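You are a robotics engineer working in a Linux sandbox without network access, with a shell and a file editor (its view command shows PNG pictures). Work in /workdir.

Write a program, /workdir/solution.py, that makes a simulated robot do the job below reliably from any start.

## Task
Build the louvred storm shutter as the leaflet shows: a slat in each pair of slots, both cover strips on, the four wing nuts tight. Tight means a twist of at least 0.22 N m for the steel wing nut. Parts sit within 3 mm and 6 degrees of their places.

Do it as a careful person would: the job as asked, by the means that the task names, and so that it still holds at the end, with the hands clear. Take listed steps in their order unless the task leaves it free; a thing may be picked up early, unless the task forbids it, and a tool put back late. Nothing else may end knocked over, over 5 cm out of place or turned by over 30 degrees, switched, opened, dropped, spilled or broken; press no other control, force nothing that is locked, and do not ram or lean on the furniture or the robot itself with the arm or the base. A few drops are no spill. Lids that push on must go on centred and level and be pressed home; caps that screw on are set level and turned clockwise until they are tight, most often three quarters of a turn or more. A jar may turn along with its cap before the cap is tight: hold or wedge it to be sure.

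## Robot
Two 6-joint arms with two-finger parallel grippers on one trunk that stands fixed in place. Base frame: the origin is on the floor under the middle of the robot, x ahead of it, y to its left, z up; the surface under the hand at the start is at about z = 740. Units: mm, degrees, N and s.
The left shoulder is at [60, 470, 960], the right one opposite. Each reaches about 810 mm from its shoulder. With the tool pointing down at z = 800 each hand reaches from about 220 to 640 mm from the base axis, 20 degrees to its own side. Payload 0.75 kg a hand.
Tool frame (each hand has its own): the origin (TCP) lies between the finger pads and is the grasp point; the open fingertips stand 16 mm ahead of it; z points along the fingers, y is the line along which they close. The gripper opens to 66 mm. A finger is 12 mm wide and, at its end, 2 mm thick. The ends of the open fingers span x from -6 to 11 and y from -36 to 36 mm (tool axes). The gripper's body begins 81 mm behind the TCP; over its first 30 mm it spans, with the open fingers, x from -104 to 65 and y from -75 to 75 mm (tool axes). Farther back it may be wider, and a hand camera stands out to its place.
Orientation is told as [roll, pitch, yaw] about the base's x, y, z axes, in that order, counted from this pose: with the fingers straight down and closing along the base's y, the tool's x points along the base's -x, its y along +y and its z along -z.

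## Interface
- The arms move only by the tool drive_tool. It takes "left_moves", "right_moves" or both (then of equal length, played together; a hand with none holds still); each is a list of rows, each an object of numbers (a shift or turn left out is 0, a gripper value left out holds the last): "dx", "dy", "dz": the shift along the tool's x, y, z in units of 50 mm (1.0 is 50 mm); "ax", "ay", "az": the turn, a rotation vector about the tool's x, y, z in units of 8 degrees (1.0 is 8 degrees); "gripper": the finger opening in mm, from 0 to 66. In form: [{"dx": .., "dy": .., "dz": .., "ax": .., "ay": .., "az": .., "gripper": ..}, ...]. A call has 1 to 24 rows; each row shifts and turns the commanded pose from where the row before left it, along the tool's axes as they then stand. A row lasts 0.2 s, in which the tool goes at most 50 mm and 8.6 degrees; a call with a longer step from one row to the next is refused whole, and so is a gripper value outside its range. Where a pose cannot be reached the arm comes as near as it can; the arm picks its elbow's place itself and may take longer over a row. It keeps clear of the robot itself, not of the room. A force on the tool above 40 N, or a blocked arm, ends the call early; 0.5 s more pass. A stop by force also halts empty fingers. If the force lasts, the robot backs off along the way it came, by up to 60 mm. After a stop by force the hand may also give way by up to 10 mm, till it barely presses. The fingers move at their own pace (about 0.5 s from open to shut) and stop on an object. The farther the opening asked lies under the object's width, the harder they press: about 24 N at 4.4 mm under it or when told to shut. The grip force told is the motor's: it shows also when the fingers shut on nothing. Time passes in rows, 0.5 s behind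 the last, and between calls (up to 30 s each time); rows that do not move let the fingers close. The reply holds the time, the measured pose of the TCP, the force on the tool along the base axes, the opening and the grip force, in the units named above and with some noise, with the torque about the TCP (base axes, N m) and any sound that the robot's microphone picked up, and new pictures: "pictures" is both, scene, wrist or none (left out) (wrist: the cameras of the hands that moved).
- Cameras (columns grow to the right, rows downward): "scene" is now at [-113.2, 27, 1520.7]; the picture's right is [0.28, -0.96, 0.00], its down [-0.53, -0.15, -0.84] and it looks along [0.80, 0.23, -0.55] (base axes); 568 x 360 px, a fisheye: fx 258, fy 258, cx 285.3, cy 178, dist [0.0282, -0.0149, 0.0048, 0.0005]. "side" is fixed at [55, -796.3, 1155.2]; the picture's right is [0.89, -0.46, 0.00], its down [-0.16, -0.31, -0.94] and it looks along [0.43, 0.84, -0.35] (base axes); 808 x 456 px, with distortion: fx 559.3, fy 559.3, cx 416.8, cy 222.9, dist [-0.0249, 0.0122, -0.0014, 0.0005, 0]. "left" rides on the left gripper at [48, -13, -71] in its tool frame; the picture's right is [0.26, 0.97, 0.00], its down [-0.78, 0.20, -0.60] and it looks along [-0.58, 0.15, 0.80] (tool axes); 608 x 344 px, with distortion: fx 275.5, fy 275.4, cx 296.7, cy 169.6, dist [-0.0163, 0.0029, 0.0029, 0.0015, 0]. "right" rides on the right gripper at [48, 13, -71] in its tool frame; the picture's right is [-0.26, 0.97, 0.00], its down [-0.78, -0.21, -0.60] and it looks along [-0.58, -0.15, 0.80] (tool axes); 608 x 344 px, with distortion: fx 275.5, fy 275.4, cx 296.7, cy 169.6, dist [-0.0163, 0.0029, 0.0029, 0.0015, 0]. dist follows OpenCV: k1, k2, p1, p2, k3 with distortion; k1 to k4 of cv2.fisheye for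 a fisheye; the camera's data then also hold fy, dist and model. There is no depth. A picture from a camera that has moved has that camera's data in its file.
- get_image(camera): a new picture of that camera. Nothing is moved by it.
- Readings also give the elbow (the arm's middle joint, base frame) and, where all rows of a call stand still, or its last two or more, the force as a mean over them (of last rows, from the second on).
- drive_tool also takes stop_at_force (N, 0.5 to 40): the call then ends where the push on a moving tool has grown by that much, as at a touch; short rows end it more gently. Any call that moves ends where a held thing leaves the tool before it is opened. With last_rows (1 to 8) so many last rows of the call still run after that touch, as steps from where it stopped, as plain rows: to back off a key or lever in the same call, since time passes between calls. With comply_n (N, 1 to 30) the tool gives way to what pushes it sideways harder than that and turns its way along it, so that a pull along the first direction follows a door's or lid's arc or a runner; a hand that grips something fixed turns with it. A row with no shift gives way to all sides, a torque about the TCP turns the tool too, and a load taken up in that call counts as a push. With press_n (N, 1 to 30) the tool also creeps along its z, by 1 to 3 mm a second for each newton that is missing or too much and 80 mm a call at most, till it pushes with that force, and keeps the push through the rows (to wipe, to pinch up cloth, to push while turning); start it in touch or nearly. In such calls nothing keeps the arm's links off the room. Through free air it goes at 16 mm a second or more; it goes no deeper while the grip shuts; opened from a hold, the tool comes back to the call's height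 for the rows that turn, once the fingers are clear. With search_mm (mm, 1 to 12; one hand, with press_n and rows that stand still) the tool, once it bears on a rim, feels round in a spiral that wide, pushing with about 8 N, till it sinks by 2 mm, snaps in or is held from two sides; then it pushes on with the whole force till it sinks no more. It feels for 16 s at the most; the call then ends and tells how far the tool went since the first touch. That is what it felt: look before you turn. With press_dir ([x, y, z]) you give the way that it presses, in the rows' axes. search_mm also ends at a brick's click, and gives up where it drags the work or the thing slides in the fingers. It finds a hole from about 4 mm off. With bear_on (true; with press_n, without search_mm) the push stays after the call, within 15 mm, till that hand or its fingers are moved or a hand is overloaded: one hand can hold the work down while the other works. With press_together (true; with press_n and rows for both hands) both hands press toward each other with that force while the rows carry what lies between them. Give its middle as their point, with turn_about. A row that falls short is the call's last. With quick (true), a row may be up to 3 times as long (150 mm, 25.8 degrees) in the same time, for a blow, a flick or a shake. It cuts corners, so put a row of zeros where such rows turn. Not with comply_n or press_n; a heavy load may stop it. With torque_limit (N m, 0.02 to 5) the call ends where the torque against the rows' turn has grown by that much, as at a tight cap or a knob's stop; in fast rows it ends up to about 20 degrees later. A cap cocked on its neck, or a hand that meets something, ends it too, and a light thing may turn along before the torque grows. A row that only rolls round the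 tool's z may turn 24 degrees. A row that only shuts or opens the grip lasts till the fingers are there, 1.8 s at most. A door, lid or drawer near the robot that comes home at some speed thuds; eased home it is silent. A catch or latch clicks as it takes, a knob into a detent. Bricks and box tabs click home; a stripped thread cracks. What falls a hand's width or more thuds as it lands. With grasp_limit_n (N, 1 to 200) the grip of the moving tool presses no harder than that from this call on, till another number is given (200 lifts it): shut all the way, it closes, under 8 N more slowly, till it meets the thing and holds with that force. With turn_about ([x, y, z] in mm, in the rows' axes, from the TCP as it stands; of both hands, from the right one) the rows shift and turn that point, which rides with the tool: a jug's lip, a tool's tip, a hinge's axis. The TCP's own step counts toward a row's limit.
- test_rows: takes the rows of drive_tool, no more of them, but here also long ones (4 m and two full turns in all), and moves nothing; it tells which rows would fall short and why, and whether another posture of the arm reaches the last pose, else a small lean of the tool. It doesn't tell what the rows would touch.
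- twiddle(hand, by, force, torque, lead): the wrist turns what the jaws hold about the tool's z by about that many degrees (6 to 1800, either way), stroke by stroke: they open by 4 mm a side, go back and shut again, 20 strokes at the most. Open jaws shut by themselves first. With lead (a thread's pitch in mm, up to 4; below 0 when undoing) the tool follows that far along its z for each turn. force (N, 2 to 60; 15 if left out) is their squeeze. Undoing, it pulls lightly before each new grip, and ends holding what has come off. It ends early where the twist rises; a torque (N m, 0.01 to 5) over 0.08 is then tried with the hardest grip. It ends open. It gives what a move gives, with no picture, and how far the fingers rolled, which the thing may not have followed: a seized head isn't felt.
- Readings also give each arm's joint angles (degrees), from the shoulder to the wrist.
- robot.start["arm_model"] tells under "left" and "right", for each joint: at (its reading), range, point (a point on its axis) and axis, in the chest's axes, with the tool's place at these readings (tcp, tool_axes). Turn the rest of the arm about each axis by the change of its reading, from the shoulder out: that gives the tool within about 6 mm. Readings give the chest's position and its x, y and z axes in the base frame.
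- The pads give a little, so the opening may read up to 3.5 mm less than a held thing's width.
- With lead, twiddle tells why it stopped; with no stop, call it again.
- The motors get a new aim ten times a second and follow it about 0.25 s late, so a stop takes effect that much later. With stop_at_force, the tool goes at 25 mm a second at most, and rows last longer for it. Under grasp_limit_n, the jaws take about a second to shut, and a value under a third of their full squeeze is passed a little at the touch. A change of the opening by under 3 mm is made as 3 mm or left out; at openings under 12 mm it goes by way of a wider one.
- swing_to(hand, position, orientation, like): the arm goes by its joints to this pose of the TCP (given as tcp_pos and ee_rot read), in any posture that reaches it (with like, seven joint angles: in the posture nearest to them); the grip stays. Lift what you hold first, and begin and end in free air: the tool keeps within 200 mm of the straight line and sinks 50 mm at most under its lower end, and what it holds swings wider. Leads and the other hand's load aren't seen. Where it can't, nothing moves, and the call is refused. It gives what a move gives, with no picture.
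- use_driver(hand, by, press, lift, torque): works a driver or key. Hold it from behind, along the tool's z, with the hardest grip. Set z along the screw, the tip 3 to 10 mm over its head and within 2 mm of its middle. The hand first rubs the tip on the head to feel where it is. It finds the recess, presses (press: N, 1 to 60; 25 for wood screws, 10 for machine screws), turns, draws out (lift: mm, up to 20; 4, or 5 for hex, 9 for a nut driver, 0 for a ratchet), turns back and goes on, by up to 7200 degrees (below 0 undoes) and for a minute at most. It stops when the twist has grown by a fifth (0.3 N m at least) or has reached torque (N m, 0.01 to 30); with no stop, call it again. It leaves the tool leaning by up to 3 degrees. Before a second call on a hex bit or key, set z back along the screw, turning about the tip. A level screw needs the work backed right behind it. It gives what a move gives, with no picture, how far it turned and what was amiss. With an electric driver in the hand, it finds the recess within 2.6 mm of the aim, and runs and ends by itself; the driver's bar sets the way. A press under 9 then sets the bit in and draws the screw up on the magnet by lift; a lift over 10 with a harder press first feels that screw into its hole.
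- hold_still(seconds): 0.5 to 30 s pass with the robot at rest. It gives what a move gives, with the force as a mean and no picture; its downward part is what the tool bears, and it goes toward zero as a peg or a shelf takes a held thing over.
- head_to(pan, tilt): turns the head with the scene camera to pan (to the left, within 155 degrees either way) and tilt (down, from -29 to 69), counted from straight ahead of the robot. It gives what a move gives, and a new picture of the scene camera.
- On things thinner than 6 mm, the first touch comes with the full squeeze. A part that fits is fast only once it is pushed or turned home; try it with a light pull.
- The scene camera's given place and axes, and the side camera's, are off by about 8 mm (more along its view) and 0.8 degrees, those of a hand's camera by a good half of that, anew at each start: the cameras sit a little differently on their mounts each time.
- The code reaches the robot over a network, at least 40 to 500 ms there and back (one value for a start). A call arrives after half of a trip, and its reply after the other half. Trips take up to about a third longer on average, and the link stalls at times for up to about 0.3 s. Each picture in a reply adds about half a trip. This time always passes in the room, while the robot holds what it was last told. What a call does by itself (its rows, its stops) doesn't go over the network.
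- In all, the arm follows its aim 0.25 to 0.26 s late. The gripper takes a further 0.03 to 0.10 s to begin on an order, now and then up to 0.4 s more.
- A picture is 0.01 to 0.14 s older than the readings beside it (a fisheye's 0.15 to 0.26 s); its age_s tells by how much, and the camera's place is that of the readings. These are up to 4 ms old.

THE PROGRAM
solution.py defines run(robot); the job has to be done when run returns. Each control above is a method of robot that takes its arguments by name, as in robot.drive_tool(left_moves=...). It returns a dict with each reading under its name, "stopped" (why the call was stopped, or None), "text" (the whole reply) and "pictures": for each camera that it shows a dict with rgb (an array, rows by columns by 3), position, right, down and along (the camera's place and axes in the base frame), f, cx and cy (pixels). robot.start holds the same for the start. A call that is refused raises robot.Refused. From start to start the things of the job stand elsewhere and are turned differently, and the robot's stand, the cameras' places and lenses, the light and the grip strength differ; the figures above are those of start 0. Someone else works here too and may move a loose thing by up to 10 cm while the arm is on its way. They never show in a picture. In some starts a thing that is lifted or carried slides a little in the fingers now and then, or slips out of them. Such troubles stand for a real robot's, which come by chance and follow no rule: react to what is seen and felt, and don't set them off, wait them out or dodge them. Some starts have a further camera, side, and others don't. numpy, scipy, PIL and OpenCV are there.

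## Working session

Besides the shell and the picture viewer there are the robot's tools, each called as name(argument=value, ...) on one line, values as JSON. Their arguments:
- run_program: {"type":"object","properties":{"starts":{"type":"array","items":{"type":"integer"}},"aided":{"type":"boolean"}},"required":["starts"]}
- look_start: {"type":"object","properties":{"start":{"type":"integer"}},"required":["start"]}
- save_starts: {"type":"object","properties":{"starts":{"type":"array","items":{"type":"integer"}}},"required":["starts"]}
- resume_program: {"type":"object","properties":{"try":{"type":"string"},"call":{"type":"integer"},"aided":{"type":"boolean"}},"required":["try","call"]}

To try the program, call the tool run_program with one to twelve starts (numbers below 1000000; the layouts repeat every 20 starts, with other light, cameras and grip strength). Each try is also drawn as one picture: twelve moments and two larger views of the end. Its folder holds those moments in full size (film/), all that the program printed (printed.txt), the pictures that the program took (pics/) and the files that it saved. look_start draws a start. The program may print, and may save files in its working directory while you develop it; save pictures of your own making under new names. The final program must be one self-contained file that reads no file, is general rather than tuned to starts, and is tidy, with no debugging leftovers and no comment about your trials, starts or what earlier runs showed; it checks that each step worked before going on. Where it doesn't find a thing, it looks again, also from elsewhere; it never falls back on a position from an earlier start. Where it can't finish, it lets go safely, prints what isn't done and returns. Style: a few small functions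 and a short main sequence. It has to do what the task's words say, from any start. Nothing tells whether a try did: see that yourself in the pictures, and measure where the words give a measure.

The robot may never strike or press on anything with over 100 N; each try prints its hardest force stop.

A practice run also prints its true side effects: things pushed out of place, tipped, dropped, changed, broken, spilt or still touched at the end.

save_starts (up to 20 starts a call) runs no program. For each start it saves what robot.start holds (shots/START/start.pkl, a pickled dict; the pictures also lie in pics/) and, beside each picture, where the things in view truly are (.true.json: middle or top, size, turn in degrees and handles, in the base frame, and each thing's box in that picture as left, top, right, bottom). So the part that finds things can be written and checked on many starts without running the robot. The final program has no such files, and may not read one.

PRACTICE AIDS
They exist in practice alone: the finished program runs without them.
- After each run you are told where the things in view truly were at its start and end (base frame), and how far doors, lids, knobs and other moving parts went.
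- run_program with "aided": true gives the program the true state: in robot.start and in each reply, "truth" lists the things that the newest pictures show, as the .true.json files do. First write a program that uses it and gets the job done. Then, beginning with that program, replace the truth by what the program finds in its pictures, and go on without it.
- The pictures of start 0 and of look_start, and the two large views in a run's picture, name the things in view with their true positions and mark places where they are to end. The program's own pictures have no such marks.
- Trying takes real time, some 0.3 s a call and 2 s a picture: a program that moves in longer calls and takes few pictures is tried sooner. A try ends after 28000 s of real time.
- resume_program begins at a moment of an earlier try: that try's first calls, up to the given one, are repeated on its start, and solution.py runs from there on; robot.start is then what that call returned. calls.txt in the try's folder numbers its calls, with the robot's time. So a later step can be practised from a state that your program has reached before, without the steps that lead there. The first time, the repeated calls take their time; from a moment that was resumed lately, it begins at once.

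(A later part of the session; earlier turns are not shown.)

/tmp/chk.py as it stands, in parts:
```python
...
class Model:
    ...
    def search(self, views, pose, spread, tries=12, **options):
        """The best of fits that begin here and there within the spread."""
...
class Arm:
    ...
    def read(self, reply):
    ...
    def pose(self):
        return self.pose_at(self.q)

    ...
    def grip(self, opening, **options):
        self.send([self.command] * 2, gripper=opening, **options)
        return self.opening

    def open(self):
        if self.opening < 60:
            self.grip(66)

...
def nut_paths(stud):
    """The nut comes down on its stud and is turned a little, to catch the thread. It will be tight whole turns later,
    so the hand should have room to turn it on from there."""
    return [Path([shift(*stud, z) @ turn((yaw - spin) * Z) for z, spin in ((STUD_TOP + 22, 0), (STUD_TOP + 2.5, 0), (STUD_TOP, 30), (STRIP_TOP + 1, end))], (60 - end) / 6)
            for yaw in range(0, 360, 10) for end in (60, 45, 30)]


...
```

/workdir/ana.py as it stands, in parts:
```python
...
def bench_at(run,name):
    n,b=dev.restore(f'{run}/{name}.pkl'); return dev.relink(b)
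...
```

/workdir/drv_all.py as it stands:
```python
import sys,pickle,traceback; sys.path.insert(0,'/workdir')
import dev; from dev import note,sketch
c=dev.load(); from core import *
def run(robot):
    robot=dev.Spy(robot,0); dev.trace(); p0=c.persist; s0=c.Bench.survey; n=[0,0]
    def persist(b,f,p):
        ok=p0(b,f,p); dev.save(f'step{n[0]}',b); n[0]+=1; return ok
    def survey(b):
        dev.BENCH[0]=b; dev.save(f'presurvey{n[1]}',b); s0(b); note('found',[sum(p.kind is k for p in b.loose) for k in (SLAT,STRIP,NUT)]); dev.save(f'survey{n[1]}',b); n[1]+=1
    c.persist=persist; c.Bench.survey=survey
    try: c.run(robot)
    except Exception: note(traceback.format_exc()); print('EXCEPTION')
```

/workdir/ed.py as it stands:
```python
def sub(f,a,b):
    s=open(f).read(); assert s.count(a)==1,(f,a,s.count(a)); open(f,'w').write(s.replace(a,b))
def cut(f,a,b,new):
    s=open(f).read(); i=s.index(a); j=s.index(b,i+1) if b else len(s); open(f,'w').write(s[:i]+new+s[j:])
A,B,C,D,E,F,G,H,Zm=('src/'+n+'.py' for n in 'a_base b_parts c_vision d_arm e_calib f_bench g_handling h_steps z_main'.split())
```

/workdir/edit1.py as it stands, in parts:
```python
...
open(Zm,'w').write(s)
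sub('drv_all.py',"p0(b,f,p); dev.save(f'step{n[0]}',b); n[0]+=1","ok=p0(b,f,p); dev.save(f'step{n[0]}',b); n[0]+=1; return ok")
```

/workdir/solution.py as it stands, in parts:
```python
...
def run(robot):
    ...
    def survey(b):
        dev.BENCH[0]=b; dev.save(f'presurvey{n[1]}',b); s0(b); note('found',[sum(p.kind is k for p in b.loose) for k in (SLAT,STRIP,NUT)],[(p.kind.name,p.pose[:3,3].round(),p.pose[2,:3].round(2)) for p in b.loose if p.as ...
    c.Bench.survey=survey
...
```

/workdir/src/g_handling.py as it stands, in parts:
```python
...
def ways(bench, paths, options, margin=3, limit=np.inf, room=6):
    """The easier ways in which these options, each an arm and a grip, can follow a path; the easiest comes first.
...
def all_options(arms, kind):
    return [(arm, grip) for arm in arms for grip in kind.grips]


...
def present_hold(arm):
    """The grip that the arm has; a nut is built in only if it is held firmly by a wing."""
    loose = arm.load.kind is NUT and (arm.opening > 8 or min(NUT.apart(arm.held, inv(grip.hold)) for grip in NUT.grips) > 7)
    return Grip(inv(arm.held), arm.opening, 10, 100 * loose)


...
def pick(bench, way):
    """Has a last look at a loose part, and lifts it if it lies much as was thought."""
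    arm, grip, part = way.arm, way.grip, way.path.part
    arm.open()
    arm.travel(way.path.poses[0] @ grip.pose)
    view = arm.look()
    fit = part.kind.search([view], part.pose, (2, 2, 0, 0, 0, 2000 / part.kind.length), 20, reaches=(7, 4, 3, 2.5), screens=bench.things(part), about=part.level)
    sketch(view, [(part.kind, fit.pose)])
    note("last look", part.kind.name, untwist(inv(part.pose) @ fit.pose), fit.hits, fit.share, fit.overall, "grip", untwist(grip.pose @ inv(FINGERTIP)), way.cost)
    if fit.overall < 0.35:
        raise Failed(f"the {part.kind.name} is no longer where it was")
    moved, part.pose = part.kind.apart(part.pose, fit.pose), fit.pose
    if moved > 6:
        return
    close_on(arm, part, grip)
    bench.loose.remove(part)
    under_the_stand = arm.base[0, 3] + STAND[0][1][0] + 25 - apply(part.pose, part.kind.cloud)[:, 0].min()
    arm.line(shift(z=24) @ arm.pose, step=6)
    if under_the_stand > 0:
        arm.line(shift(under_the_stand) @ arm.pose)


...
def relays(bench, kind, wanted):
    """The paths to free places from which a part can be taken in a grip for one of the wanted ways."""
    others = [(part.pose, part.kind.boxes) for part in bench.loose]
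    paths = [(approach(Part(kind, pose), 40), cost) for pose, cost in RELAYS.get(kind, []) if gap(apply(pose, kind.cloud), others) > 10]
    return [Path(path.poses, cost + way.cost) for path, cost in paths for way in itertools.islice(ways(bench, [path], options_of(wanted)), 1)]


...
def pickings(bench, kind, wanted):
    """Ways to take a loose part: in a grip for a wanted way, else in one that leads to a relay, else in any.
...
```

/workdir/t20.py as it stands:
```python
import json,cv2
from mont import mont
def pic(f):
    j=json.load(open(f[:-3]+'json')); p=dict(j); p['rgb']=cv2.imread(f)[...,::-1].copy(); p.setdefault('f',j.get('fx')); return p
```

```bash
cd /workdir && awk -F'[][]' '$2>=1720' runs/035_start46/log.txt | grep -v -E "tw |swing|pinch|pull|carry|checkpoint" | cut -c1-175 | head -40; echo; awk -F'[][]' '$2>=1600' runs/034_start26/log.txt | grep -v -E "tw |swing|pinch|pull|carry|checkpoint" | cut -c1-175 | head -30;  echo; awk -F'[][]' '$2>=1530' runs/034_start33/log.txt | grep -v -E "tw |swing|pinch|pull|carry|checkpoint" | cut -c1-175 | head -30
```

```text
[1724] found [0, 0, 1]
[1728] last look wing nut [ 0.52 -0.43 -0.    0.    0.   87.44] 54 0.55 0.66 grip [-14.43   0.     5.69   0.   -35.    -0.  ] 4.06
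[1728] FAILED fit_nut (-108, 120) no wing nut is within reach
[1791] found [0, 0, 1]
[1795] last look wing nut [ 1.7   0.03 -0.    0.   -0.   97.09] 76 0.8 0.89 grip [-14.43   0.     5.69   0.   -35.    -0.  ] 4.04
[1800] last look wing nut [ 0.01  0.57 -0.   -0.    0.    4.96] 34 0.81 0.92 grip [ -0.    -0.    10.35 -32.85 -32.85 -85.58] 21.01
[1807] down [-2.66 -0.27 -2.37  0.24 -0.14 -0.64] [-4.9  0.5  0.9]
[1813] grip wing nut right [ 0.09  0.39 -0.14  0.21  0.03 -0.4 ] 36.8 24.9 [ 1.  -0.5 -0.2]
[1826] hold wing nut right True [ 0.14  0.53  1.13  0.42 -0.15 -0.06] 95 0.81 0.83 other 95 0.81 96 0.84
[1828] frame True [ 0.34 -0.01  0.32 -0.05  0.    0.22] 682 0.83 0.96
[1832] mouth None True [-0.16  0.21  0.93  0.08  0.25  0.5 ]
[1834] low [-108.16  119.66   62.44]
[1849] frame True [-0.28  0.41  0.04 -0.02  0.02  0.29] 433 0.96 0.98
[1849] on stud [  0.26   0.59  -0.16  -0.32   0.17 174.59] 62.34 14.95 166 0.93 0.93
[1849] arc left 70 [ 0.  0. -1.]
[1858] STOP drive_tool stopped in row 4 (left hand): the held thing left the tool; the commanded pose is now the measured one
[1925] STOP drive_tool stopped in row 16 (left hand): the torque grew by the amount asked; the commanded pose is now the measured one
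[1938] frame True [-0.77  2.12  0.43 -0.03 -0.03  0.45] 282 0.93 0.93
[1938] on stud [  0.57  -0.74  -7.77   0.24   0.44 -14.67] 54.57 0.28 167 0.94 0.94
[1938] wing left 20 [-17.   0.   3.   0.   0.  -0.] 3.5 0.58
[1943] down [ 0.47  0.45  1.44 -0.22  0.19 -0.18] [ 0.4 -1.1  0.4]
[1947] grip wing nut left [ 0.07  0.05  0.13 -0.02  0.08 -0.18] 2.5 24.6 [ 2.8 -4.5 -0.6]
[1960] FAILED fit_nut (-108, -120) no wing nut is within reach
[2024] found [0, 0, 0]
[2024] FAILED fit_nut (-108, -120) no wing nut is within reach
[2086] found [0, 0, 0]
[2086] FAILED fit_nut (-108, -120) no wing nut is within reach
[2148] found [0, 0, 0]
[2148] FAILED fit_nut (-108, -120) no wing nut is within reach
[2148] FAILED fit_nut (-108, -120) no wing nut is within reach
[2210] found [0, 0, 0]
[2210] FAILED fit_nut (-108, -120) no wing nut is within reach
[2272] found [0, 0, 0]
[2272] FAILED fit_nut (-108, -120) no wing nut is within reach
[2334] found [0, 0, 0]
[2334] FAILED fit_nut (-108, -120) no wing nut is within reach

[1606] last look wing nut [ 0.1  -0.23  0.   -0.   -0.    0.95] 48 0.48 0.56 grip [-14.43   0.     5.69   0.   -35.    -0.  ] 4.08
[1613] down [-0.42 -0.93 -0.85  0.26 -0.03 -0.15] [-0.7 -0.6  1.9]
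[1620] grip wing nut right [ 1.22 -0.33 -0.02  0.18  0.27 -0.2 ] 0.0 22.2 [-3.4  0.6  0.8]
[1622] FAILED fit_nut (-108, -120) the fingers miss the wing nut
[1687] found [0, 0, 1]
[1691] last look wing nut [ 1.24 -0.24  0.   -0.    0.   -0.2 ] 28 0.43 0.44 grip [ -14.43    0.      5.69   54.13   -0.   -171.67] 4.18
[1695] down [-0.39 -0.66 -0.75  0.01 -0.23 -0.5 ] [-3.9  0.1  1.7]
[1697] grip wing nut right [ 0.35  0.54  0.11 -0.07 -0.01 -0.27] 0.0 23.6 [-0.6  0.2  0.4]
[1699] FAILED fit_nut (-108, -120) the fingers miss the wing nut
[1763] found [0, 0, 0]
[1763] FAILED fit_nut (-108, -120) no wing nut is within reach
[1825] found [0, 0, 1]
[1825] FAILED fit_nut (-108, -120) no wing nut is within reach
[1887] found [0, 0, 1]
[1892] last look wing nut [ 1.37  0.27 -0.   -0.    0.    0.22] 44 0.4 0.52 grip [  0.     0.    10.35  32.85  32.85 -85.58] 19.07
[1895] down [-1.27 -1.5  -0.68 -0.06 -0.21  0.35] [-4.3 -0.4  2.5]
[1902] grip wing nut right [-4.12 -0.28  1.5   0.05 -0.21  0.35] 24.0 30.1 [-0.7 -0.5  1.5]
[1904] FAILED fit_nut (-108, -120) the fingers miss the wing nut
[1968] found [0, 0, 1]
[1973] last look wing nut [ 0.95 -0.61  0.    0.    0.   -0.45] 32 0.41 0.46 grip [ -14.43    0.      5.69   54.13   -0.   -171.67] 4.49
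[1977] down [ 2.18  0.45 -2.43  0.01 -0.19  0.02] [-2.7  0.   0.7]
[1982] grip wing nut right [-0.61 -0.14  0.49 -0.01 -0.1  -0.09] 0.0 24.7 [-2.1  0.1 -0.4]
[1984] FAILED fit_nut (-108, -120) the fingers miss the wing nut

right_tcp_pos: [286.5, -551.4, 11
[1541] last look wing nut [ 0.38 -0.33  0.   -0.   -0.    1.73] 77 0.89 0.94 grip [  17.35    0.     10.21   21.94   -0.   -178.66] 16.59
[1545] down [ 6.76 -1.92 -8.14  0.04  0.75 -0.02] [-2.1 -0.8  6.8]
[1546] FAILED fit_nut (-108, -120) the fingers miss the wing nut
[1611] found [0, 0, 1]
[1615] last look wing nut [ 0.98 -0.66  0.   -0.   -0.    1.62] 72 0.85 0.92 grip [  17.35    0.     10.21   21.94   -0.   -178.66] 16.44
[1624] down [  5.7   -1.7  -10.06   0.03   0.83   0.45] [-0.6  0.4  7.7]
[1625] FAILED fit_nut (-108, -120) the fingers miss the wing nut
[1689] found [0, 0, 1]
[1693] last look wing nut [-0.14 -0.28  0.   -0.   -0.    1.98] 78 0.87 0.93 grip [  17.35    0.     10.21   21.94   -0.   -178.66] 16.81
[1699] down [ 6.18 -0.02 -9.54 -0.51  0.82  0.19] [-1.2  0.9  6.7]
[1700] FAILED fit_nut (-108, -120) the fingers miss the wing nut
[1764] found [0, 0, 1]
[1768] last look wing nut [ 0.65 -0.49  0.   -0.   -0.    2.51] 76 0.86 0.93 grip [  17.35    0.     10.21   21.94   -0.   -178.66] 16.4
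[1772] down [ 6.61  0.09 -8.83 -0.49  0.84  0.07] [-2.3  0.5  7.8]
[1773] FAILED fit_nut (-108, -120) the fingers miss the wing nut
[1837] found [0, 0, 1]
[1841] last look wing nut [ 0.03 -0.32  0.   -0.   -0.    0.88] 72 0.85 0.92 grip [  17.35    0.     10.21   21.94   -0.   -178.66] 16.88
[1848] down [ 7.1   1.42 -7.57 -0.48  0.74  0.07] [-2.4 -0.1  5. ]
[1849] FAILED fit_nut (-108, -120) the fingers miss the wing nut
[1913] found [0, 0, 1]
[1917] last look wing nut [ 0.29 -0.59 -0.   -0.   -0.    1.81] 78 0.87 0.93 grip [  17.35    0.     10.21   21.94   -0.   -178.66] 16.58
[1920] down [ 6.85  0.79 -7.47 -0.13  0.74  0.33] [-3.2 -1.4  5.8]
[1921] FAILED fit_nut (-108, -120) the fingers miss the wing nut
```

```bash
cd /workdir && cat > t63.py <<'E'
import glob,re,sys,numpy as np
R={}
for f in sorted(sum([glob.glob(f'runs/{a}_*/log.txt') for a in sys.argv[1:]],[])):
    L=open(f).read().split('\n')
    for i,l in enumerate(L):
        m=re.search(r'last look (.*?) \[(.*?)\] (\d+) (\S+) (\S+)',l)
        if m:
            nxt=next((x for x in L[i+1:] if re.search('last look|FAILED|] grip',x)),'')
            res='again' if 'last look' in nxt else 'fail' if 'FAILED' in nxt else 'ok' if float(nxt.split(']')[2].split()[0])>1 else 'miss'
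            R.setdefault((m[1],res),[]).append((float(m[5]),float(m[4]),int(m[3])))
for k,v in sorted(R.items()): v=np.array(sorted(v)); print(k,len(v),'overall',v[:12,0],'share',np.sort(v[:,1])[:8])
E
python t63.py 034 035 038
```

```text
('cover strip', 'ok') 64 overall [0.97 0.98 1.   1.   1.   1.   1.   1.   1.   1.   1.   1.  ] share [0.  0.  0.3 0.3 0.3 0.3 0.3 0.3]
('slat', 'ok') 202 overall [0.63 0.64 0.66 0.73 0.74 0.76 0.76 0.77 0.78 0.79 0.8  0.8 ] share [0.2 0.2 0.2 0.2 0.2 0.2 0.2 0.2]
('wing nut', 'again') 3 overall [0.6  0.62 0.89] share [0.53 0.62 0.8 ]
('wing nut', 'fail') 11 overall [0.05 0.59 0.66 0.92 0.92 0.92 0.93 0.93 0.93 0.94 1.  ] share [0.   0.54 0.55 0.85 0.85 0.85 0.86 0.87]
('wing nut', 'miss') 4 overall [0.44 0.46 0.56 0.56] share [0.41 0.43 0.48 0.53]
('wing nut', 'ok') 123 overall [0.52 0.56 0.59 0.63 0.64 0.67 0.79 0.83 0.83 0.83 0.84 0.84] share [0.4  0.41 0.54 0.57 0.61 0.65 0.65 0.69]
```

```bash
cd /workdir && python - <<'E'
from ed import *
sub(G,"if fit.overall < 0.35:","if fit.overall < 0.45:")
sub('drv_all.py',"for k in (SLAT,STRIP,NUT)]);","for k in (SLAT,STRIP,NUT)],[(p.kind.name,p.pose[:3,3].round(),p.pose[2,:3].round(2)) for p in b.loose if p.astray]);")
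E
export OMP_NUM_THREADS=1 OPENBLAS_NUM_THREADS=1; cat > t64.py <<'E'
from ana import *
import time
for run in ('035_start58','035_start59','035_start41'):
    b=bench_at('runs/'+run,'step9'); good=list(ways(b,nut_paths((108,120)),all_options(b.arms,NUT))); t=time.time()
    r=relays(b,NUT,good); print(run,len(r),sorted((round(p.cost,1),tuple(p.poses[-1][:3,3].round())) for p in r)[:3],time.time()-t)
    w=next(pickings(b,NUT,good)); print(w.arm.name,w.cost,w.path.part.pose[:3,3],time.time()-t)
    a=w.arm; a.load=w.path.part; b.loose.remove(a.load); a.held=inv(w.grip.hold); a.opening=w.grip.width-1
    print(next(ways(b,nut_paths((108,120)),[(a,present_hold(a))],1.5,good[0].cost+6),None) is not None, [w.path.poses[-1][:3,3] for w in itertools.islice(ways(b,r,[(a,present_hold(a))],1.5),1)])
E
python t64.py && rm -rf src_v6 && cp -r src src_v6 && cp drv_all.py solution.py
```

```text
035_start58 74 [(np.float64(0.8), (np.float64(-175.0), np.float64(0.0), np.float64(0.0))), (np.float64(0.8), (np.float64(-175.0), np.float64(0.0), np.float64(0.0))), (np.float64(0.8), (np.float64(-175.0), np.float64(0.0), np.float64(0.0)))] 3.2304975986480713
right 0.6086601338234054 [  -9.19 -292.46   -0.  ] 14.89893364906311
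False [array([-175.,    0.,    0.])]
035_start59 102 [(np.float64(2.2), (np.float64(-175.0), np.float64(-40.0), np.float64(0.0))), (np.float64(2.2), (np.float64(-175.0), np.float64(-40.0), np.float64(0.0))), (np.float64(2.2), (np.float64(-175.0), np.float64(0.0), np.float64(0.0)))] 1.2111976146697998
right 0.3806094664812601 [ -25.49 -418.79    0.  ] 18.538298845291138
False [array([-175.,  -40.,    0.])]
035_start41 60 [(np.float64(0.4), (np.float64(-175.0), np.float64(-40.0), np.float64(0.0))), (np.float64(0.4), (np.float64(-175.0), np.float64(-40.0), np.float64(0.0))), (np.float64(0.4), (np.float64(-175.0), np.float64(0.0), np.float64(0.0)))] 5.927707195281982
right 0.4213984423475216 [  11.48 -402.78   -0.  ] 17.14353036880493
False [array([-175.,  -40.,    0.])]
```

run_program(starts=[13,14,15,16,17,19,28,29,30,31,47,66])

```text
start 13: the program ran to its end; ended at 3707 s after 1834 calls; force stops 0; side effects: none; picture: runs/039_start13/film.png
truly, at the start (base frame, mm): white louvre slat middle [355.0, 405.0, 772.0], turned -84.0 degrees; white louvre slat middle [358.0, 379.0, 772.0], turned -84.0 degrees; white louvre slat middle [360.0, 352.0, 772.0], turned -84.0 degrees; white louvre slat middle [363.0, 325.0, 772.0], turned -84.0 degrees; white louvre slat middle [366.0, 298.0, 772.0], turned -84.0 degrees; white louvre slat middle [369.0, 271.0, 772.0], turned -84.0 degrees; white louvre slat middle [372.0, 244.0, 772.0], turned -84.0 degrees; white louvre slat middle [375.0, 218.0, 772.0], turned -84.0 degrees; yellow cover strip middle [418.0, -298.0, 746.0], turned 2.0 degrees; yellow cover strip middle [473.0, -384.0, 746.0], turned 6.0 degrees; steel wing nut middle [591.0, -473.0, 750.0], turned 139.0 degrees; steel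 wing nut middle [244.0, -96.0, 750.0], turned -76.0 degrees; steel wing nut middle [251.0, -398.0, 750.0], turned -26.0 degrees; steel wing nut middle [599.0, -163.0, 750.0], turned -113.0 degrees; wooden slat holder middle [365.0, 311.0, 751.0], turned -84.0 degrees; teal shutter frame middle [440.0, -50.0, 772.0], turned -90.0 degrees
truly, at the end (base frame, mm): white louvre slat middle [440.0, -177.0, 763.0], turned 90.0 degrees; white louvre slat middle [440.0, -141.0, 763.0], turned -90.0 degrees; white louvre slat middle [440.0, -105.0, 763.0], turned 90.0 degrees; white louvre slat middle [439.0, -69.0, 763.0], turned 90.0 degrees; white louvre slat middle [439.0, -33.0, 763.0], turned 90.0 degrees; white louvre slat middle [440.0, 3.0, 763.0], turned 90.0 degrees; white louvre slat middle [440.0, 39.0, 763.0], turned -90.0 degrees; white louvre slat middle [440.0, 75.0, 763.0], turned 90.0 degrees; yellow cover strip middle [547.0, -50.0, 790.0], turned -90.0 degrees; yellow cover strip middle [332.0, -50.0, 790.0], turned 90.0 degrees; steel wing nut middle [331.0, 69.0, 806.0], turned 56.0 degrees; steel wing nut middle [264.0, -51.0, 750.0], turned 0.0 degrees; steel wing nut middle [331.0, -171.0, 806.0], turned 32.0 degrees; steel wing nut middle [547.0, -170.0, 806.0], turned -28.0 degrees; wooden slat holder middle [365.0, 312.0, 751.0], turned -84.0 degrees
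A try has failed: the left arm is stopped: it cannot go on.
A try has failed: the left arm is stopped: it cannot go on.
A try has failed: the fingers miss the wing nut.
A try has failed: the left arm is stopped: it cannot go on.
A try has failed: the left arm is stopped: it cannot go on.
A try has failed: the left arm is stopped: it cannot go on.
A try has failed: the left arm is stopped: it cannot go on.
A try has failed: the left arm is stopped: it cannot go on.
Stopped, because a wing nut cannot be fitted. Not done: the wing nut at (108, 120)

start 14: the program ran to its end; ended at 3478 s after 1690 calls; force stops 0; side effects: none; picture: runs/039_start14/film.png
truly, at the start (base frame, mm): white louvre slat middle [492.0, 518.0, 772.0], turned -113.0 degrees; white louvre slat middle [481.0, 493.0, 772.0], turned -113.0 degrees; white louvre slat middle [471.0, 469.0, 772.0], turned -113.0 degrees; white louvre slat middle [460.0, 444.0, 772.0], turned -113.0 degrees; white louvre slat middle [449.0, 419.0, 772.0], turned -113.0 degrees; white louvre slat middle [439.0, 394.0, 772.0], turned -113.0 degrees; white louvre slat middle [428.0, 369.0, 772.0], turned -113.0 degrees; white louvre slat middle [418.0, 344.0, 772.0], turned -113.0 degrees; yellow cover strip middle [541.0, -210.0, 746.0], turned 1.0 degrees; yellow cover strip middle [485.0, -270.0, 746.0], turned 0.0 degrees; steel wing nut middle [432.0, -363.0, 750.0], turned 169.0 degrees; steel wing nut middle [424.0, -439.0, 750.0], turned 64.0 degrees; steel wing nut middle [528.0, -320.0, 750.0], turned -169.0 degrees; steel wing nut middle [765.0, -312.0, 750.0], turned -132.0 degrees; teal shutter frame middle [490.0, 50.0, 772.0], turned -90.0 degrees; wooden slat holder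 middle [455.0, 431.0, 751.0], turned -113.0 degrees
truly, at the end (base frame, mm): white louvre slat middle [490.0, 140.0, 763.0], turned -90.0 degrees; white louvre slat middle [490.0, 104.0, 763.0], turned -90.0 degrees; white louvre slat middle [489.0, 68.0, 763.0], turned 90.0 degrees; white louvre slat middle [489.0, 32.0, 763.0], turned 90.0 degrees; white louvre slat middle [488.0, -4.0, 763.0], turned 90.0 degrees; white louvre slat middle [489.0, -40.0, 763.0], turned 90.0 degrees; white louvre slat middle [490.0, -76.0, 763.0], turned -90.0 degrees; white louvre slat middle [490.0, 176.0, 763.0], turned 90.0 degrees; yellow cover strip middle [598.0, 51.0, 790.0], turned 90.0 degrees; yellow cover strip middle [382.0, 51.0, 790.0], turned -90.0 degrees; steel wing nut middle [598.0, 170.0, 806.0], turned 97.0 degrees; steel wing nut middle [598.0, -70.0, 806.0], turned -137.0 degrees; steel wing nut middle [382.0, 170.0, 806.0], turned -113.0 degrees; steel wing nut middle [382.0, -70.0, 806.0], turned -59.0 degrees; wooden slat holder middle [455.0, 431.0, 751.0], turned -113.0 degrees
A try has failed: the slat does not enter its slots.
The shutter is built.

start 15: the program ran to its end; ended at 3406 s after 1937 calls; force stops 0; side effects: none; picture: runs/039_start15/film.png
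truly, at the start (base frame, mm): white louvre slat middle [323.0, 418.0, 772.0], turned -101.0 degrees; white louvre slat middle [318.0, 392.0, 772.0], turned -101.0 degrees; white louvre slat middle [313.0, 365.0, 772.0], turned -101.0 degrees; white louvre slat middle [308.0, 339.0, 772.0], turned -101.0 degrees; white louvre slat middle [303.0, 312.0, 772.0], turned -101.0 degrees; white louvre slat middle [298.0, 286.0, 772.0], turned -101.0 degrees; white louvre slat middle [293.0, 259.0, 772.0], turned -101.0 degrees; white louvre slat middle [288.0, 233.0, 772.0], turned -101.0 degrees; yellow cover strip middle [449.0, -304.0, 746.0], turned -2.0 degrees; yellow cover strip middle [422.0, -377.0, 746.0], turned 3.0 degrees; steel wing nut middle [284.0, -484.0, 750.0], turned -103.0 degrees; steel wing nut middle [609.0, -464.0, 750.0], turned 148.0 degrees; steel wing nut middle [461.0, -567.0, 750.0], turned -16.0 degrees; steel wing nut middle [561.0, -174.0, 750.0], turned -94.0 degrees; wooden slat holder middle [306.0, 325.0, 751.0], turned -101.0 degrees; teal shutter frame middle [390.0, -50.0, 772.0], turned -90.0 degrees
truly, at the end (base frame, mm): white louvre slat middle [389.0, -176.0, 763.0], turned 90.0 degrees; white louvre slat middle [390.0, -140.0, 763.0], turned -90.0 degrees; white louvre slat middle [390.0, -104.0, 763.0], turned -90.0 degrees; white louvre slat middle [391.0, -68.0, 763.0], turned -90.0 degrees; white louvre slat middle [391.0, -32.0, 763.0], turned 90.0 degrees; white louvre slat middle [391.0, 4.0, 763.0], turned 90.0 degrees; white louvre slat middle [390.0, 40.0, 763.0], turned 90.0 degrees; white louvre slat middle [390.0, 76.0, 763.0], turned 90.0 degrees; yellow cover strip middle [282.0, -50.0, 790.0],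 turned 90.0 degrees; yellow cover strip middle [498.0, -49.0, 790.0], turned -90.0 degrees; steel wing nut middle [282.0, -169.0, 806.0], turned -64.0 degrees; steel wing nut middle [282.0, 71.0, 806.0], turned -66.0 degrees; steel wing nut middle [498.0, -170.0, 806.0], turned 19.0 degrees; steel wing nut middle [498.0, 70.0, 806.0], turned -38.0 degrees; wooden slat holder middle [306.0, 326.0, 751.0], turned -101.0 degrees
A try has failed: the cover strip has slipped out of the fingers.
A try has failed: the left arm is stopped: stopped in row 22 (left hand): the arm was blocked; the commanded pose is now the measured one.
A try has failed: the wing nut is no longer where it was.
A try has failed: the left hand finds no place to look from.
The shutter is built.

start 16: the program ran to its end; ended at 3169 s after 1709 calls; force stops 0; side effects: none; picture: runs/039_start16/film.png
truly, at the start (base frame, mm): white louvre slat middle [424.0, 386.0, 772.0], turned -78.0 degrees; white louvre slat middle [429.0, 359.0, 772.0], turned -78.0 degrees; white louvre slat middle [435.0, 333.0, 772.0], turned -78.0 degrees; white louvre slat middle [441.0, 306.0, 772.0], turned -78.0 degrees; white louvre slat middle [447.0, 280.0, 772.0], turned -78.0 degrees; white louvre slat middle [452.0, 254.0, 772.0], turned -78.0 degrees; white louvre slat middle [458.0, 227.0, 772.0], turned -78.0 degrees; white louvre slat middle [464.0, 201.0, 772.0], turned -78.0 degrees; yellow cover strip middle [487.0, -305.0, 746.0], turned 4.0 degrees; yellow cover strip middle [385.0, -370.0, 746.0], turned 0.0 degrees; steel wing nut middle [631.0, -451.0, 750.0], turned 168.0 degrees; steel wing nut middle [370.0, -457.0, 750.0], turned -32.0 degrees; steel wing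 nut middle [251.0, -312.0, 750.0], turned -105.0 degrees; steel wing nut middle [260.0, -472.0, 750.0], turned -155.0 degrees; teal shutter frame middle [390.0, -50.0, 772.0], turned -90.0 degrees; wooden slat holder middle [444.0, 293.0, 751.0], turned -78.0 degrees
truly, at the end (base frame, mm): white louvre slat middle [389.0, -176.0, 763.0], turned -90.0 degrees; white louvre slat middle [388.0, -140.0, 763.0], turned 90.0 degrees; white louvre slat middle [389.0, -104.0, 763.0], turned -90.0 degrees; white louvre slat middle [389.0, -68.0, 763.0], turned 90.0 degrees; white louvre slat middle [390.0, -32.0, 763.0], turned 90.0 degrees; white louvre slat middle [389.0, 40.0, 763.0], turned 90.0 degrees; white louvre slat middle [390.0, 76.0, 763.0], turned -90.0 degrees; white louvre slat middle [390.0, 4.0, 763.0], turned -90.0 degrees; yellow cover strip middle [282.0, -50.0, 790.0], turned 90.0 degrees; yellow cover strip middle [498.0, -50.0, 790.0], turned -90.0 degrees; steel wing nut middle [497.0, -170.0, 806.0], turned -54.0 degrees; steel wing nut middle [498.0, 70.0, 806.0], turned 92.0 degrees; steel wing nut middle [281.0, -169.0, 806.0], turned -122.0 degrees; steel wing nut middle [282.0, 71.0, 806.0], turned 26.0 degrees
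A try has failed: the left arm is stopped: it cannot go on.
A try has failed: the left arm is stopped: it cannot go on.
A try has failed: there is no place to lay the wing nut for another grip.
The shutter is built.

start 17: the program ran to its end; ended at 2959 s after 1490 calls; force stops 0; side effects: none; picture: runs/039_start17/film.png
truly, at the start (base frame, mm): white louvre slat middle [451.0, 559.0, 772.0], turned -123.0 degrees; white louvre slat middle [436.0, 536.0, 772.0], turned -123.0 degrees; white louvre slat middle [422.0, 513.0, 772.0], turned -123.0 degrees; white louvre slat middle [407.0, 490.0, 772.0], turned -123.0 degrees; white louvre slat middle [393.0, 468.0, 772.0], turned -123.0 degrees; white louvre slat middle [378.0, 445.0, 772.0], turned -123.0 degrees; white louvre slat middle [364.0, 422.0, 772.0], turned -123.0 degrees; white louvre slat middle [349.0, 399.0, 772.0], turned -123.0 degrees; yellow cover strip middle [382.0, -166.0, 746.0], turned 1.0 degrees; yellow cover strip middle [371.0, -238.0, 746.0], turned -1.0 degrees; steel wing nut middle [614.0, -229.0, 750.0], turned -19.0 degrees; steel wing nut middle [579.0, -411.0, 750.0], turned 155.0 degrees; steel wing nut middle [596.0, -296.0, 750.0], turned -27.0 degrees; steel wing nut middle [271.0, -379.0, 750.0], turned 12.0 degrees; teal shutter frame middle [390.0, 100.0, 772.0], turned -90.0 degrees; wooden slat holder middle [400.0, 479.0, 751.0], turned -123.0 degrees
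truly, at the end (base frame, mm): white louvre slat middle [390.0, 226.0, 763.0], turned 90.0 degrees; white louvre slat middle [389.0, 190.0, 763.0], turned 90.0 degrees; white louvre slat middle [390.0, 118.0, 763.0], turned 90.0 degrees; white louvre slat middle [390.0, 82.0, 763.0], turned 90.0 degrees; white louvre slat middle [390.0, 46.0, 763.0], turned 90.0 degrees; white louvre slat middle [388.0, 10.0, 763.0], turned 90.0 degrees; white louvre slat middle [390.0, 154.0, 763.0], turned 90.0 degrees; white louvre slat middle [389.0, -26.0, 763.0], turned 90.0 degrees; yellow cover strip middle [281.0, 101.0, 790.0], turned -90.0 degrees; yellow cover strip middle [497.0, 101.0, 790.0], turned 90.0 degrees; steel wing nut middle [281.0, -19.0, 806.0], turned 110.0 degrees; steel wing nut middle [498.0, 220.0, 806.0], turned -10.0 degrees; steel wing nut middle [497.0, -20.0, 806.0], turned 41.0 degrees; steel wing nut middle [282.0, 221.0, 806.0], turned -156.0 degrees; wooden slat holder middle [399.0, 478.0, 751.0], turned -123.0 degrees
The shutter is built.

start 19: the program ran to its end; ended at 4549 s after 2568 calls; force stops 1, the hardest at 40 N; side effects: none; picture: runs/039_start19/film.png
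truly, at the start (base frame, mm): white louvre slat middle [475.0, 514.0, 772.0], turned -60.0 degrees; white louvre slat middle [489.0, 491.0, 772.0], turned -60.0 degrees; white louvre slat middle [502.0, 467.0, 772.0], turned -60.0 degrees; white louvre slat middle [516.0, 444.0, 772.0], turned -60.0 degrees; white louvre slat middle [530.0, 421.0, 772.0], turned -60.0 degrees; white louvre slat middle [544.0, 398.0, 772.0], turned -60.0 degrees; white louvre slat middle [557.0, 374.0, 772.0], turned -60.0 degrees; white louvre slat middle [571.0, 351.0, 772.0], turned -60.0 degrees; yellow cover strip middle [426.0, -405.0, 746.0], turned 88.0 degrees; yellow cover strip middle [703.0, -288.0, 746.0], turned -172.0 degrees; steel wing nut middle [598.0, -372.0, 750.0], turned -88.0 degrees; steel wing nut middle [363.0, -446.0, 750.0], turned 107.0 degrees; steel wing nut middle [515.0, -369.0, 750.0], turned 144.0 degrees; steel wing nut middle [651.0, -446.0, 750.0], turned -28.0 degrees; teal shutter frame middle [540.0, 50.0, 772.0], turned -90.0 degrees; wooden slat holder middle [523.0, 433.0, 751.0], turned -60.0 degrees
truly, at the end (base frame, mm): white louvre slat middle [540.0, 104.0, 763.0], turned 90.0 degrees; white louvre slat middle [539.0, 140.0, 763.0], turned 90.0 degrees; white louvre slat middle [540.0, 68.0, 763.0], turned 90.0 degrees; white louvre slat middle [541.0, 32.0, 763.0], turned 90.0 degrees; white louvre slat middle [540.0, -4.0, 763.0], turned 90.0 degrees; white louvre slat middle [541.0, -40.0, 763.0], turned 90.0 degrees; white louvre slat middle [541.0, -76.0, 763.0], turned -90.0 degrees; white louvre slat middle [540.0, 176.0, 763.0], turned -90.0 degrees; yellow cover strip middle [648.0, 51.0, 790.0], turned -90.0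 degrees; yellow cover strip middle [432.0, 49.0, 790.0], turned -90.0 degrees; steel wing nut middle [432.0, 170.0, 806.0], turned 34.0 degrees; steel wing nut middle [648.0, -70.0, 806.0], turned 25.0 degrees; steel wing nut middle [648.0, 170.0, 806.0], turned 155.0 degrees; steel wing nut middle [432.0, -70.0, 806.0], turned 118.0 degrees
A try has failed: the slat does not enter its slots.
A try has failed: the cover strip has slipped out of the fingers.
A try has failed: the right arm is stopped: stopped in row 1 (right hand): the force on the tool passed its limit at 40 N (the readings are from after the stop); the commanded pose is now the measured one.
The shutter is built.

start 28: the program ran to its end; ended at 3872 s after 2229 calls; force stops 0; side effects: none; picture: runs/039_start28/film.png
truly, at the start (base frame, mm): white louvre slat middle [365.0, 400.0, 772.0], turned -64.0 degrees; white louvre slat middle [377.0, 376.0, 772.0], turned -64.0 degrees; white louvre slat middle [389.0, 351.0, 772.0], turned -64.0 degrees; white louvre slat middle [400.0, 327.0, 772.0], turned -64.0 degrees; white louvre slat middle [412.0, 303.0, 772.0], turned -64.0 degrees; white louvre slat middle [424.0, 278.0, 772.0], turned -64.0 degrees; white louvre slat middle [435.0, 254.0, 772.0], turned -64.0 degrees; white louvre slat middle [447.0, 230.0, 772.0], turned -64.0 degrees; yellow cover strip middle [559.0, -438.0, 746.0], turned 4.0 degrees; yellow cover strip middle [450.0, -371.0, 746.0], turned 1.0 degrees; steel wing nut middle [415.0, -293.0, 750.0], turned -159.0 degrees; steel wing nut middle [298.0, -540.0, 750.0], turned 62.0 degrees; steel wing nut middle [288.0, -463.0, 750.0], turned 111.0 degrees; steel wing nut middle [410.0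, -544.0, 750.0], turned 46.0 degrees; teal shutter frame middle [440.0, -50.0, 772.0], turned -90.0 degrees; wooden slat holder middle [406.0, 315.0, 751.0], turned -64.0 degrees
truly, at the end (base frame, mm): white louvre slat middle [439.0, -176.0, 763.0], turned -90.0 degrees; white louvre slat middle [439.0, -140.0, 763.0], turned -90.0 degrees; white louvre slat middle [441.0, -104.0, 763.0], turned 90.0 degrees; white louvre slat middle [441.0, -68.0, 763.0], turned 90.0 degrees; white louvre slat middle [441.0, -32.0, 763.0], turned 90.0 degrees; white louvre slat middle [441.0, 4.0, 763.0], turned 90.0 degrees; white louvre slat middle [440.0, 40.0, 763.0], turned 90.0 degrees; white louvre slat middle [440.0, 76.0, 763.0], turned -90.0 degrees; yellow cover strip middle [333.0, -48.0, 790.0], turned 90.0 degrees; yellow cover strip middle [549.0, -50.0, 790.0], turned -90.0 degrees; steel wing nut middle [548.0, -169.0, 806.0], turned -19.0 degrees; steel wing nut middle [332.0, -169.0, 806.0], turned 76.0 degrees; steel wing nut middle [417.0, -215.0, 791.0], turned -48.0 degrees; steel wing nut middle [332.0, 71.0, 806.0], turned -157.0 degrees; wooden slat holder middle [406.0, 315.0, 751.0], turned -64.0 degrees
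A try has failed: the left arm is stopped: it cannot go on.
A try has failed: the left arm is stopped: it cannot go on.
A try has failed: the left arm is stopped: it cannot go on.
A try has failed: the left arm is stopped: it cannot go on.
A try has failed: the wing nut has slipped out of the fingers.
A try has failed: the wing nut has slipped out of the fingers.
A try has failed: no wing nut is within reach.
A try has failed: no wing nut is within reach.
A try has failed: no wing nut is within reach.
Stopped, because a wing nut cannot be fitted. Not done: the wing nut at (108, 120)

start 29: the program ran to its end; ended at 2570 s after 1489 calls; force stops 0; side effects: none; picture: runs/039_start29/film.png
truly, at the start (base frame, mm): white louvre slat middle [414.0, 559.0, 772.0], turned -90.0 degrees; white louvre slat middle [414.0, 532.0, 772.0], turned -90.0 degrees; white louvre slat middle [414.0, 505.0, 772.0], turned -90.0 degrees; white louvre slat middle [415.0, 478.0, 772.0], turned -90.0 degrees; white louvre slat middle [415.0, 451.0, 772.0], turned -90.0 degrees; white louvre slat middle [415.0, 424.0, 772.0], turned -90.0 degrees; white louvre slat middle [415.0, 397.0, 772.0], turned -90.0 degrees; white louvre slat middle [415.0, 370.0, 772.0], turned -90.0 degrees; yellow cover strip middle [505.0, -155.0, 746.0], turned -3.0 degrees; yellow cover strip middle [501.0, -221.0, 746.0], turned 0.0 degrees; steel wing nut middle [592.0, -378.0, 750.0], turned 121.0 degrees; steel wing nut middle [432.0, -272.0, 750.0], turned 7.0 degrees; steel wing nut middle [508.0, -280.0, 750.0], turned -124.0 degrees; steel wing nut middle [398.0, -321.0, 750.0], turned 39.0 degrees; wooden slat holder middle [415.0, 464.0, 751.0], turned -90.0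 degrees; teal shutter frame middle [490.0, 100.0, 772.0], turned -90.0 degrees
truly, at the end (base frame, mm): white louvre slat middle [489.0, 154.0, 763.0], turned 90.0 degrees; white louvre slat middle [489.0, 82.0, 763.0], turned 90.0 degrees; white louvre slat middle [489.0, 10.0, 763.0], turned 90.0 degrees; white louvre slat middle [489.0, 190.0, 763.0], turned 90.0 degrees; white louvre slat middle [489.0, -26.0, 763.0], turned -90.0 degrees; white louvre slat middle [489.0, 46.0, 763.0], turned 90.0 degrees; white louvre slat middle [489.0, 118.0, 763.0], turned -90.0 degrees; white louvre slat middle [491.0, 226.0, 763.0], turned 90.0 degrees; yellow cover strip middle [505.0, -155.0, 746.0], turned -3.0 degrees; yellow cover strip middle [598.0, 100.0, 790.0], turned 90.0 degrees; steel wing nut middle [592.0, -378.0, 750.0], turned 121.0 degrees; steel wing nut middle [432.0, -272.0, 750.0], turned 7.0 degrees; steel wing nut middle [508.0, -280.0, 750.0], turned -124.0 degrees; steel wing nut middle [398.0, -321.0, 750.0], turned 39.0 degrees; wooden slat holder middle [415.0, 464.0, 751.0], turned -90.0 degrees
A try has failed: the slat does not enter its slots.
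A try has failed: the slat does not enter its slots.
A try has failed: the cover strip has slipped out of the fingers.
A try has failed: no cover strip is within reach.
A try has failed: no cover strip is within reach.
A try has failed: no cover strip is within reach.
A try has failed: no cover strip is within reach.
A try has failed: no cover strip is within reach.
A try has failed: no cover strip is within reach.
A try has failed: no cover strip is within reach.
A try has failed: no cover strip is within reach.
Stopped, because a cover strip cannot be fitted. Not done: the cover strip at -108, the wing nut at (108, 120), the wing nut at (108, -120), the wing nut at (-108, 120), the wing nut at (-108, -120)

start 30: the program ran to its end; ended at 3666 s after 1791 calls; force stops 0; side effects: none; picture: runs/039_start30/film.png
truly, at the start (base frame, mm): white louvre slat middle [419.0, 472.0, 772.0], turned -53.0 degrees; white louvre slat middle [435.0, 450.0, 772.0], turned -53.0 degrees; white louvre slat middle [451.0, 428.0, 772.0], turned -53.0 degrees; white louvre slat middle [467.0, 407.0, 772.0], turned -53.0 degrees; white louvre slat middle [483.0, 385.0, 772.0], turned -53.0 degrees; white louvre slat middle [499.0, 363.0, 772.0], turned -53.0 degrees; white louvre slat middle [516.0, 341.0, 772.0], turned -53.0 degrees; white louvre slat middle [532.0, 320.0, 772.0], turned -53.0 degrees; yellow cover strip middle [485.0, -199.0, 746.0], turned -2.0 degrees; yellow cover strip middle [524.0, -264.0, 746.0], turned -1.0 degrees; steel wing nut middle [658.0, -382.0, 750.0], turned -87.0 degrees; steel wing nut middle [476.0, -382.0, 750.0], turned 65.0 degrees; steel wing nut middle [356.0, -448.0, 750.0], turned -49.0 degrees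; steel wing nut middle [433.0, -456.0, 750.0], turned -126.0 degrees; teal shutter frame middle [490.0, 50.0, 772.0], turned -90.0 degrees; wooden slat holder middle [475.0, 396.0, 751.0], turned -53.0 degrees
truly, at the end (base frame, mm): white louvre slat middle [489.0, 176.0, 763.0], turned 90.0 degrees; white louvre slat middle [490.0, -76.0, 763.0], turned 90.0 degrees; white louvre slat middle [489.0, -4.0, 763.0], turned 90.0 degrees; white louvre slat middle [489.0, 32.0, 763.0], turned 90.0 degrees; white louvre slat middle [489.0, 104.0, 763.0], turned 90.0 degrees; white louvre slat middle [489.0, 140.0, 763.0], turned 90.0 degrees; white louvre slat middle [489.0, 68.0, 763.0], turned -90.0 degrees; white louvre slat middle [490.0, -40.0, 763.0], turned -90.0 degrees; yellow cover strip middle [598.0, 51.0, 790.0], turned 90.0 degrees; yellow cover strip middle [382.0, 51.0, 790.0], turned 90.0 degrees; steel wing nut middle [597.0, 170.0, 806.0], turned 167.0 degrees; steel wing nut middle [381.0, 170.0, 806.0], turned 58.0 degrees; steel wing nut middle [382.0, -70.0, 806.0], turned -54.0 degrees; steel wing nut middle [598.0, -70.0, 806.0], turned 17.0 degrees; wooden slat holder middle [474.0, 397.0, 751.0], turned -54.0 degrees
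A try has failed: the wing nut is no longer where it was.
The shutter is built.

start 31: the program ran to its end; ended at 3664 s after 1624 calls; force stops 0; side effects: none; picture: runs/039_start31/film.png
truly, at the start (base frame, mm): white louvre slat middle [379.0, 405.0, 772.0], turned -80.0 degrees; white louvre slat middle [383.0, 378.0, 772.0], turned -80.0 degrees; white louvre slat middle [388.0, 352.0, 772.0], turned -80.0 degrees; white louvre slat middle [392.0, 325.0, 772.0], turned -80.0 degrees; white louvre slat middle [397.0, 298.0, 772.0], turned -80.0 degrees; white louvre slat middle [401.0, 272.0, 772.0], turned -80.0 degrees; white louvre slat middle [406.0, 245.0, 772.0], turned -80.0 degrees; white louvre slat middle [410.0, 219.0, 772.0], turned -80.0 degrees; yellow cover strip middle [485.0, -300.0, 746.0], turned 0.0 degrees; yellow cover strip middle [614.0, -363.0, 746.0], turned 3.0 degrees; steel wing nut middle [468.0, -578.0, 750.0], turned -152.0 degrees; steel wing nut middle [619.0, -484.0, 750.0], turned 143.0 degrees; steel wing nut middle [523.0, -504.0, 750.0], turned 73.0 degrees; steel wing nut middle [389.0, -436.0, 750.0], turned 31.0 degrees; wooden slat holder middle [394.0, 312.0, 751.0], turned -80.0 degrees; teal shutter frame middle [490.0, -50.0, 772.0], turned -90.0 degrees
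truly, at the end (base frame, mm): white louvre slat middle [489.0, -176.0, 763.0], turned -90.0 degrees; white louvre slat middle [489.0, -140.0, 763.0], turned -90.0 degrees; white louvre slat middle [489.0, -104.0, 763.0], turned 90.0 degrees; white louvre slat middle [489.0, -68.0, 763.0], turned 90.0 degrees; white louvre slat middle [489.0, -32.0, 763.0], turned -90.0 degrees; white louvre slat middle [489.0, 4.0, 763.0], turned 90.0 degrees; white louvre slat middle [489.0, 40.0, 763.0], turned -90.0 degrees; white louvre slat middle [489.0, 76.0, 763.0], turned 90.0 degrees; yellow cover strip middle [598.0, -50.0, 790.0], turned 90.0 degrees; yellow cover strip middle [382.0, -49.0, 790.0], turned -90.0 degrees; steel wing nut middle [598.0, 70.0, 806.0], turned -43.0 degrees; steel wing nut middle [382.0, 71.0, 806.0], turned -136.0 degrees; steel wing nut middle [598.0, -170.0, 806.0], turned 17.0 degrees; steel wing nut middle [382.0, -169.0, 806.0], turned -53.0 degrees; wooden slat holder middle [394.0, 312.0, 751.0], turned -80.0 degrees
The shutter is built.

start 47: the program ran to its end; ended at 3480 s after 1563 calls; force stops 0; side effects: none; picture: runs/039_start47/film.png
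truly, at the start (base frame, mm): white louvre slat middle [495.0, 331.0, 772.0], turned -87.0 degrees; white louvre slat middle [496.0, 304.0, 772.0], turned -87.0 degrees; white louvre slat middle [498.0, 277.0, 772.0], turned -87.0 degrees; white louvre slat middle [499.0, 250.0, 772.0], turned -87.0 degrees; white louvre slat middle [501.0, 223.0, 772.0], turned -87.0 degrees; white louvre slat middle [502.0, 196.0, 772.0], turned -87.0 degrees; white louvre slat middle [504.0, 169.0, 772.0], turned -87.0 degrees; white louvre slat middle [505.0, 142.0, 772.0], turned -87.0 degrees; yellow cover strip middle [440.0, -364.0, 746.0], turned 0.0 degrees; yellow cover strip middle [515.0, -461.0, 746.0], turned 3.0 degrees; steel wing nut middle [330.0, -555.0, 750.0], turned -17.0 degrees; steel wing nut middle [397.0, -574.0, 750.0], turned 180.0 degrees; steel wing nut middle [502.0, -557.0, 750.0], turned 144.0 degrees; steel wing nut middle [615.0, -552.0, 750.0], turned -14.0 degrees; teal shutter frame middle [440.0, -100.0, 772.0], turned -90.0 degrees; wooden slat holder middle [500.0, 236.0, 751.0], turned -87.0 degrees
truly, at the end (base frame, mm): white louvre slat middle [440.0, 26.0, 763.0], turned 90.0 degrees; white louvre slat middle [439.0, -10.0, 763.0], turned -90.0 degrees; white louvre slat middle [441.0, -46.0, 763.0], turned -90.0 degrees; white louvre slat middle [441.0, -82.0, 763.0], turned 90.0 degrees; white louvre slat middle [441.0, -118.0, 763.0], turned 90.0 degrees; white louvre slat middle [441.0, -154.0, 763.0], turned 90.0 degrees; white louvre slat middle [441.0, -190.0, 763.0], turned -90.0 degrees; white louvre slat middle [440.0, -226.0, 763.0], turned -90.0 degrees; yellow cover strip middle [548.0, -99.0, 790.0], turned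 90.0 degrees; yellow cover strip middle [333.0, -100.0, 790.0], turned 90.0 degrees; steel wing nut middle [332.0, 20.0, 806.0], turned -55.0 degrees; steel wing nut middle [548.0, -220.0, 806.0], turned 95.0 degrees; steel wing nut middle [548.0, 20.0, 806.0], turned -137.0 degrees; steel wing nut middle [332.0, -220.0, 806.0], turned -64.0 degrees
A try has failed: the cover strip has slipped out of the fingers.
The shutter is built.

start 66: the program ran to its end; ended at 3197 s after 1774 calls; force stops 0; side effects: none; picture: runs/039_start66/film.png
truly, at the start (base frame, mm): white louvre slat middle [578.0, 367.0, 772.0], turned -105.0 degrees; white louvre slat middle [571.0, 341.0, 772.0], turned -105.0 degrees; white louvre slat middle [564.0, 315.0, 772.0], turned -105.0 degrees; white louvre slat middle [556.0, 289.0, 772.0], turned -105.0 degrees; white louvre slat middle [549.0, 263.0, 772.0], turned -105.0 degrees; white louvre slat middle [542.0, 237.0, 772.0], turned -105.0 degrees; white louvre slat middle [535.0, 211.0, 772.0], turned -105.0 degrees; white louvre slat middle [528.0, 185.0, 772.0], turned -105.0 degrees; yellow cover strip middle [611.0, -352.0, 746.0], turned -2.0 degrees; yellow cover strip middle [496.0, -417.0, 746.0], turned -2.0 degrees; steel wing nut middle [505.0, -615.0, 750.0], turned -119.0 degrees; steel wing nut middle [596.0, -595.0, 750.0], turned -130.0 degrees; steel wing nut middle [314.0, -195.0, 750.0], turned -140.0 degrees; teal shutter frame middle [490.0, -100.0, 772.0], turned -90.0 degrees; leaflet middle [828.0, -89.0, 873.0], turned -97.0 degrees
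truly, at the end (base frame, mm): white louvre slat middle [491.0, -47.0, 763.0], turned 90.0 degrees; white louvre slat middle [490.0, 25.0, 763.0], turned 90.0 degrees; white louvre slat middle [490.0, -11.0, 763.0], turned 90.0 degrees; white louvre slat middle [491.0, -83.0, 763.0], turned 90.0 degrees; white louvre slat middle [491.0, -119.0, 763.0], turned 90.0 degrees; white louvre slat middle [491.0, -155.0, 763.0], turned 90.0 degrees; white louvre slat middle [491.0, -191.0, 763.0], turned -90.0 degrees; white louvre slat middle [491.0, -227.0, 763.0], turned 90.0 degrees; yellow cover strip middle [382.0, -101.0, 790.0], turned 90.0 degrees; yellow cover strip middle [598.0, -100.0, 790.0], turned -90.0 degrees; steel wing nut middle [598.0, -220.0, 806.0], turned 151.0 degrees; steel wing nut middle [382.0, 19.0, 806.0], turned -162.0 degrees; steel wing nut middle [598.0, 20.0, 806.0], turned 135.0 degrees; steel wing nut middle [382.0, -221.0, 806.0], turned 111.0 degrees
The shutter is built.
```

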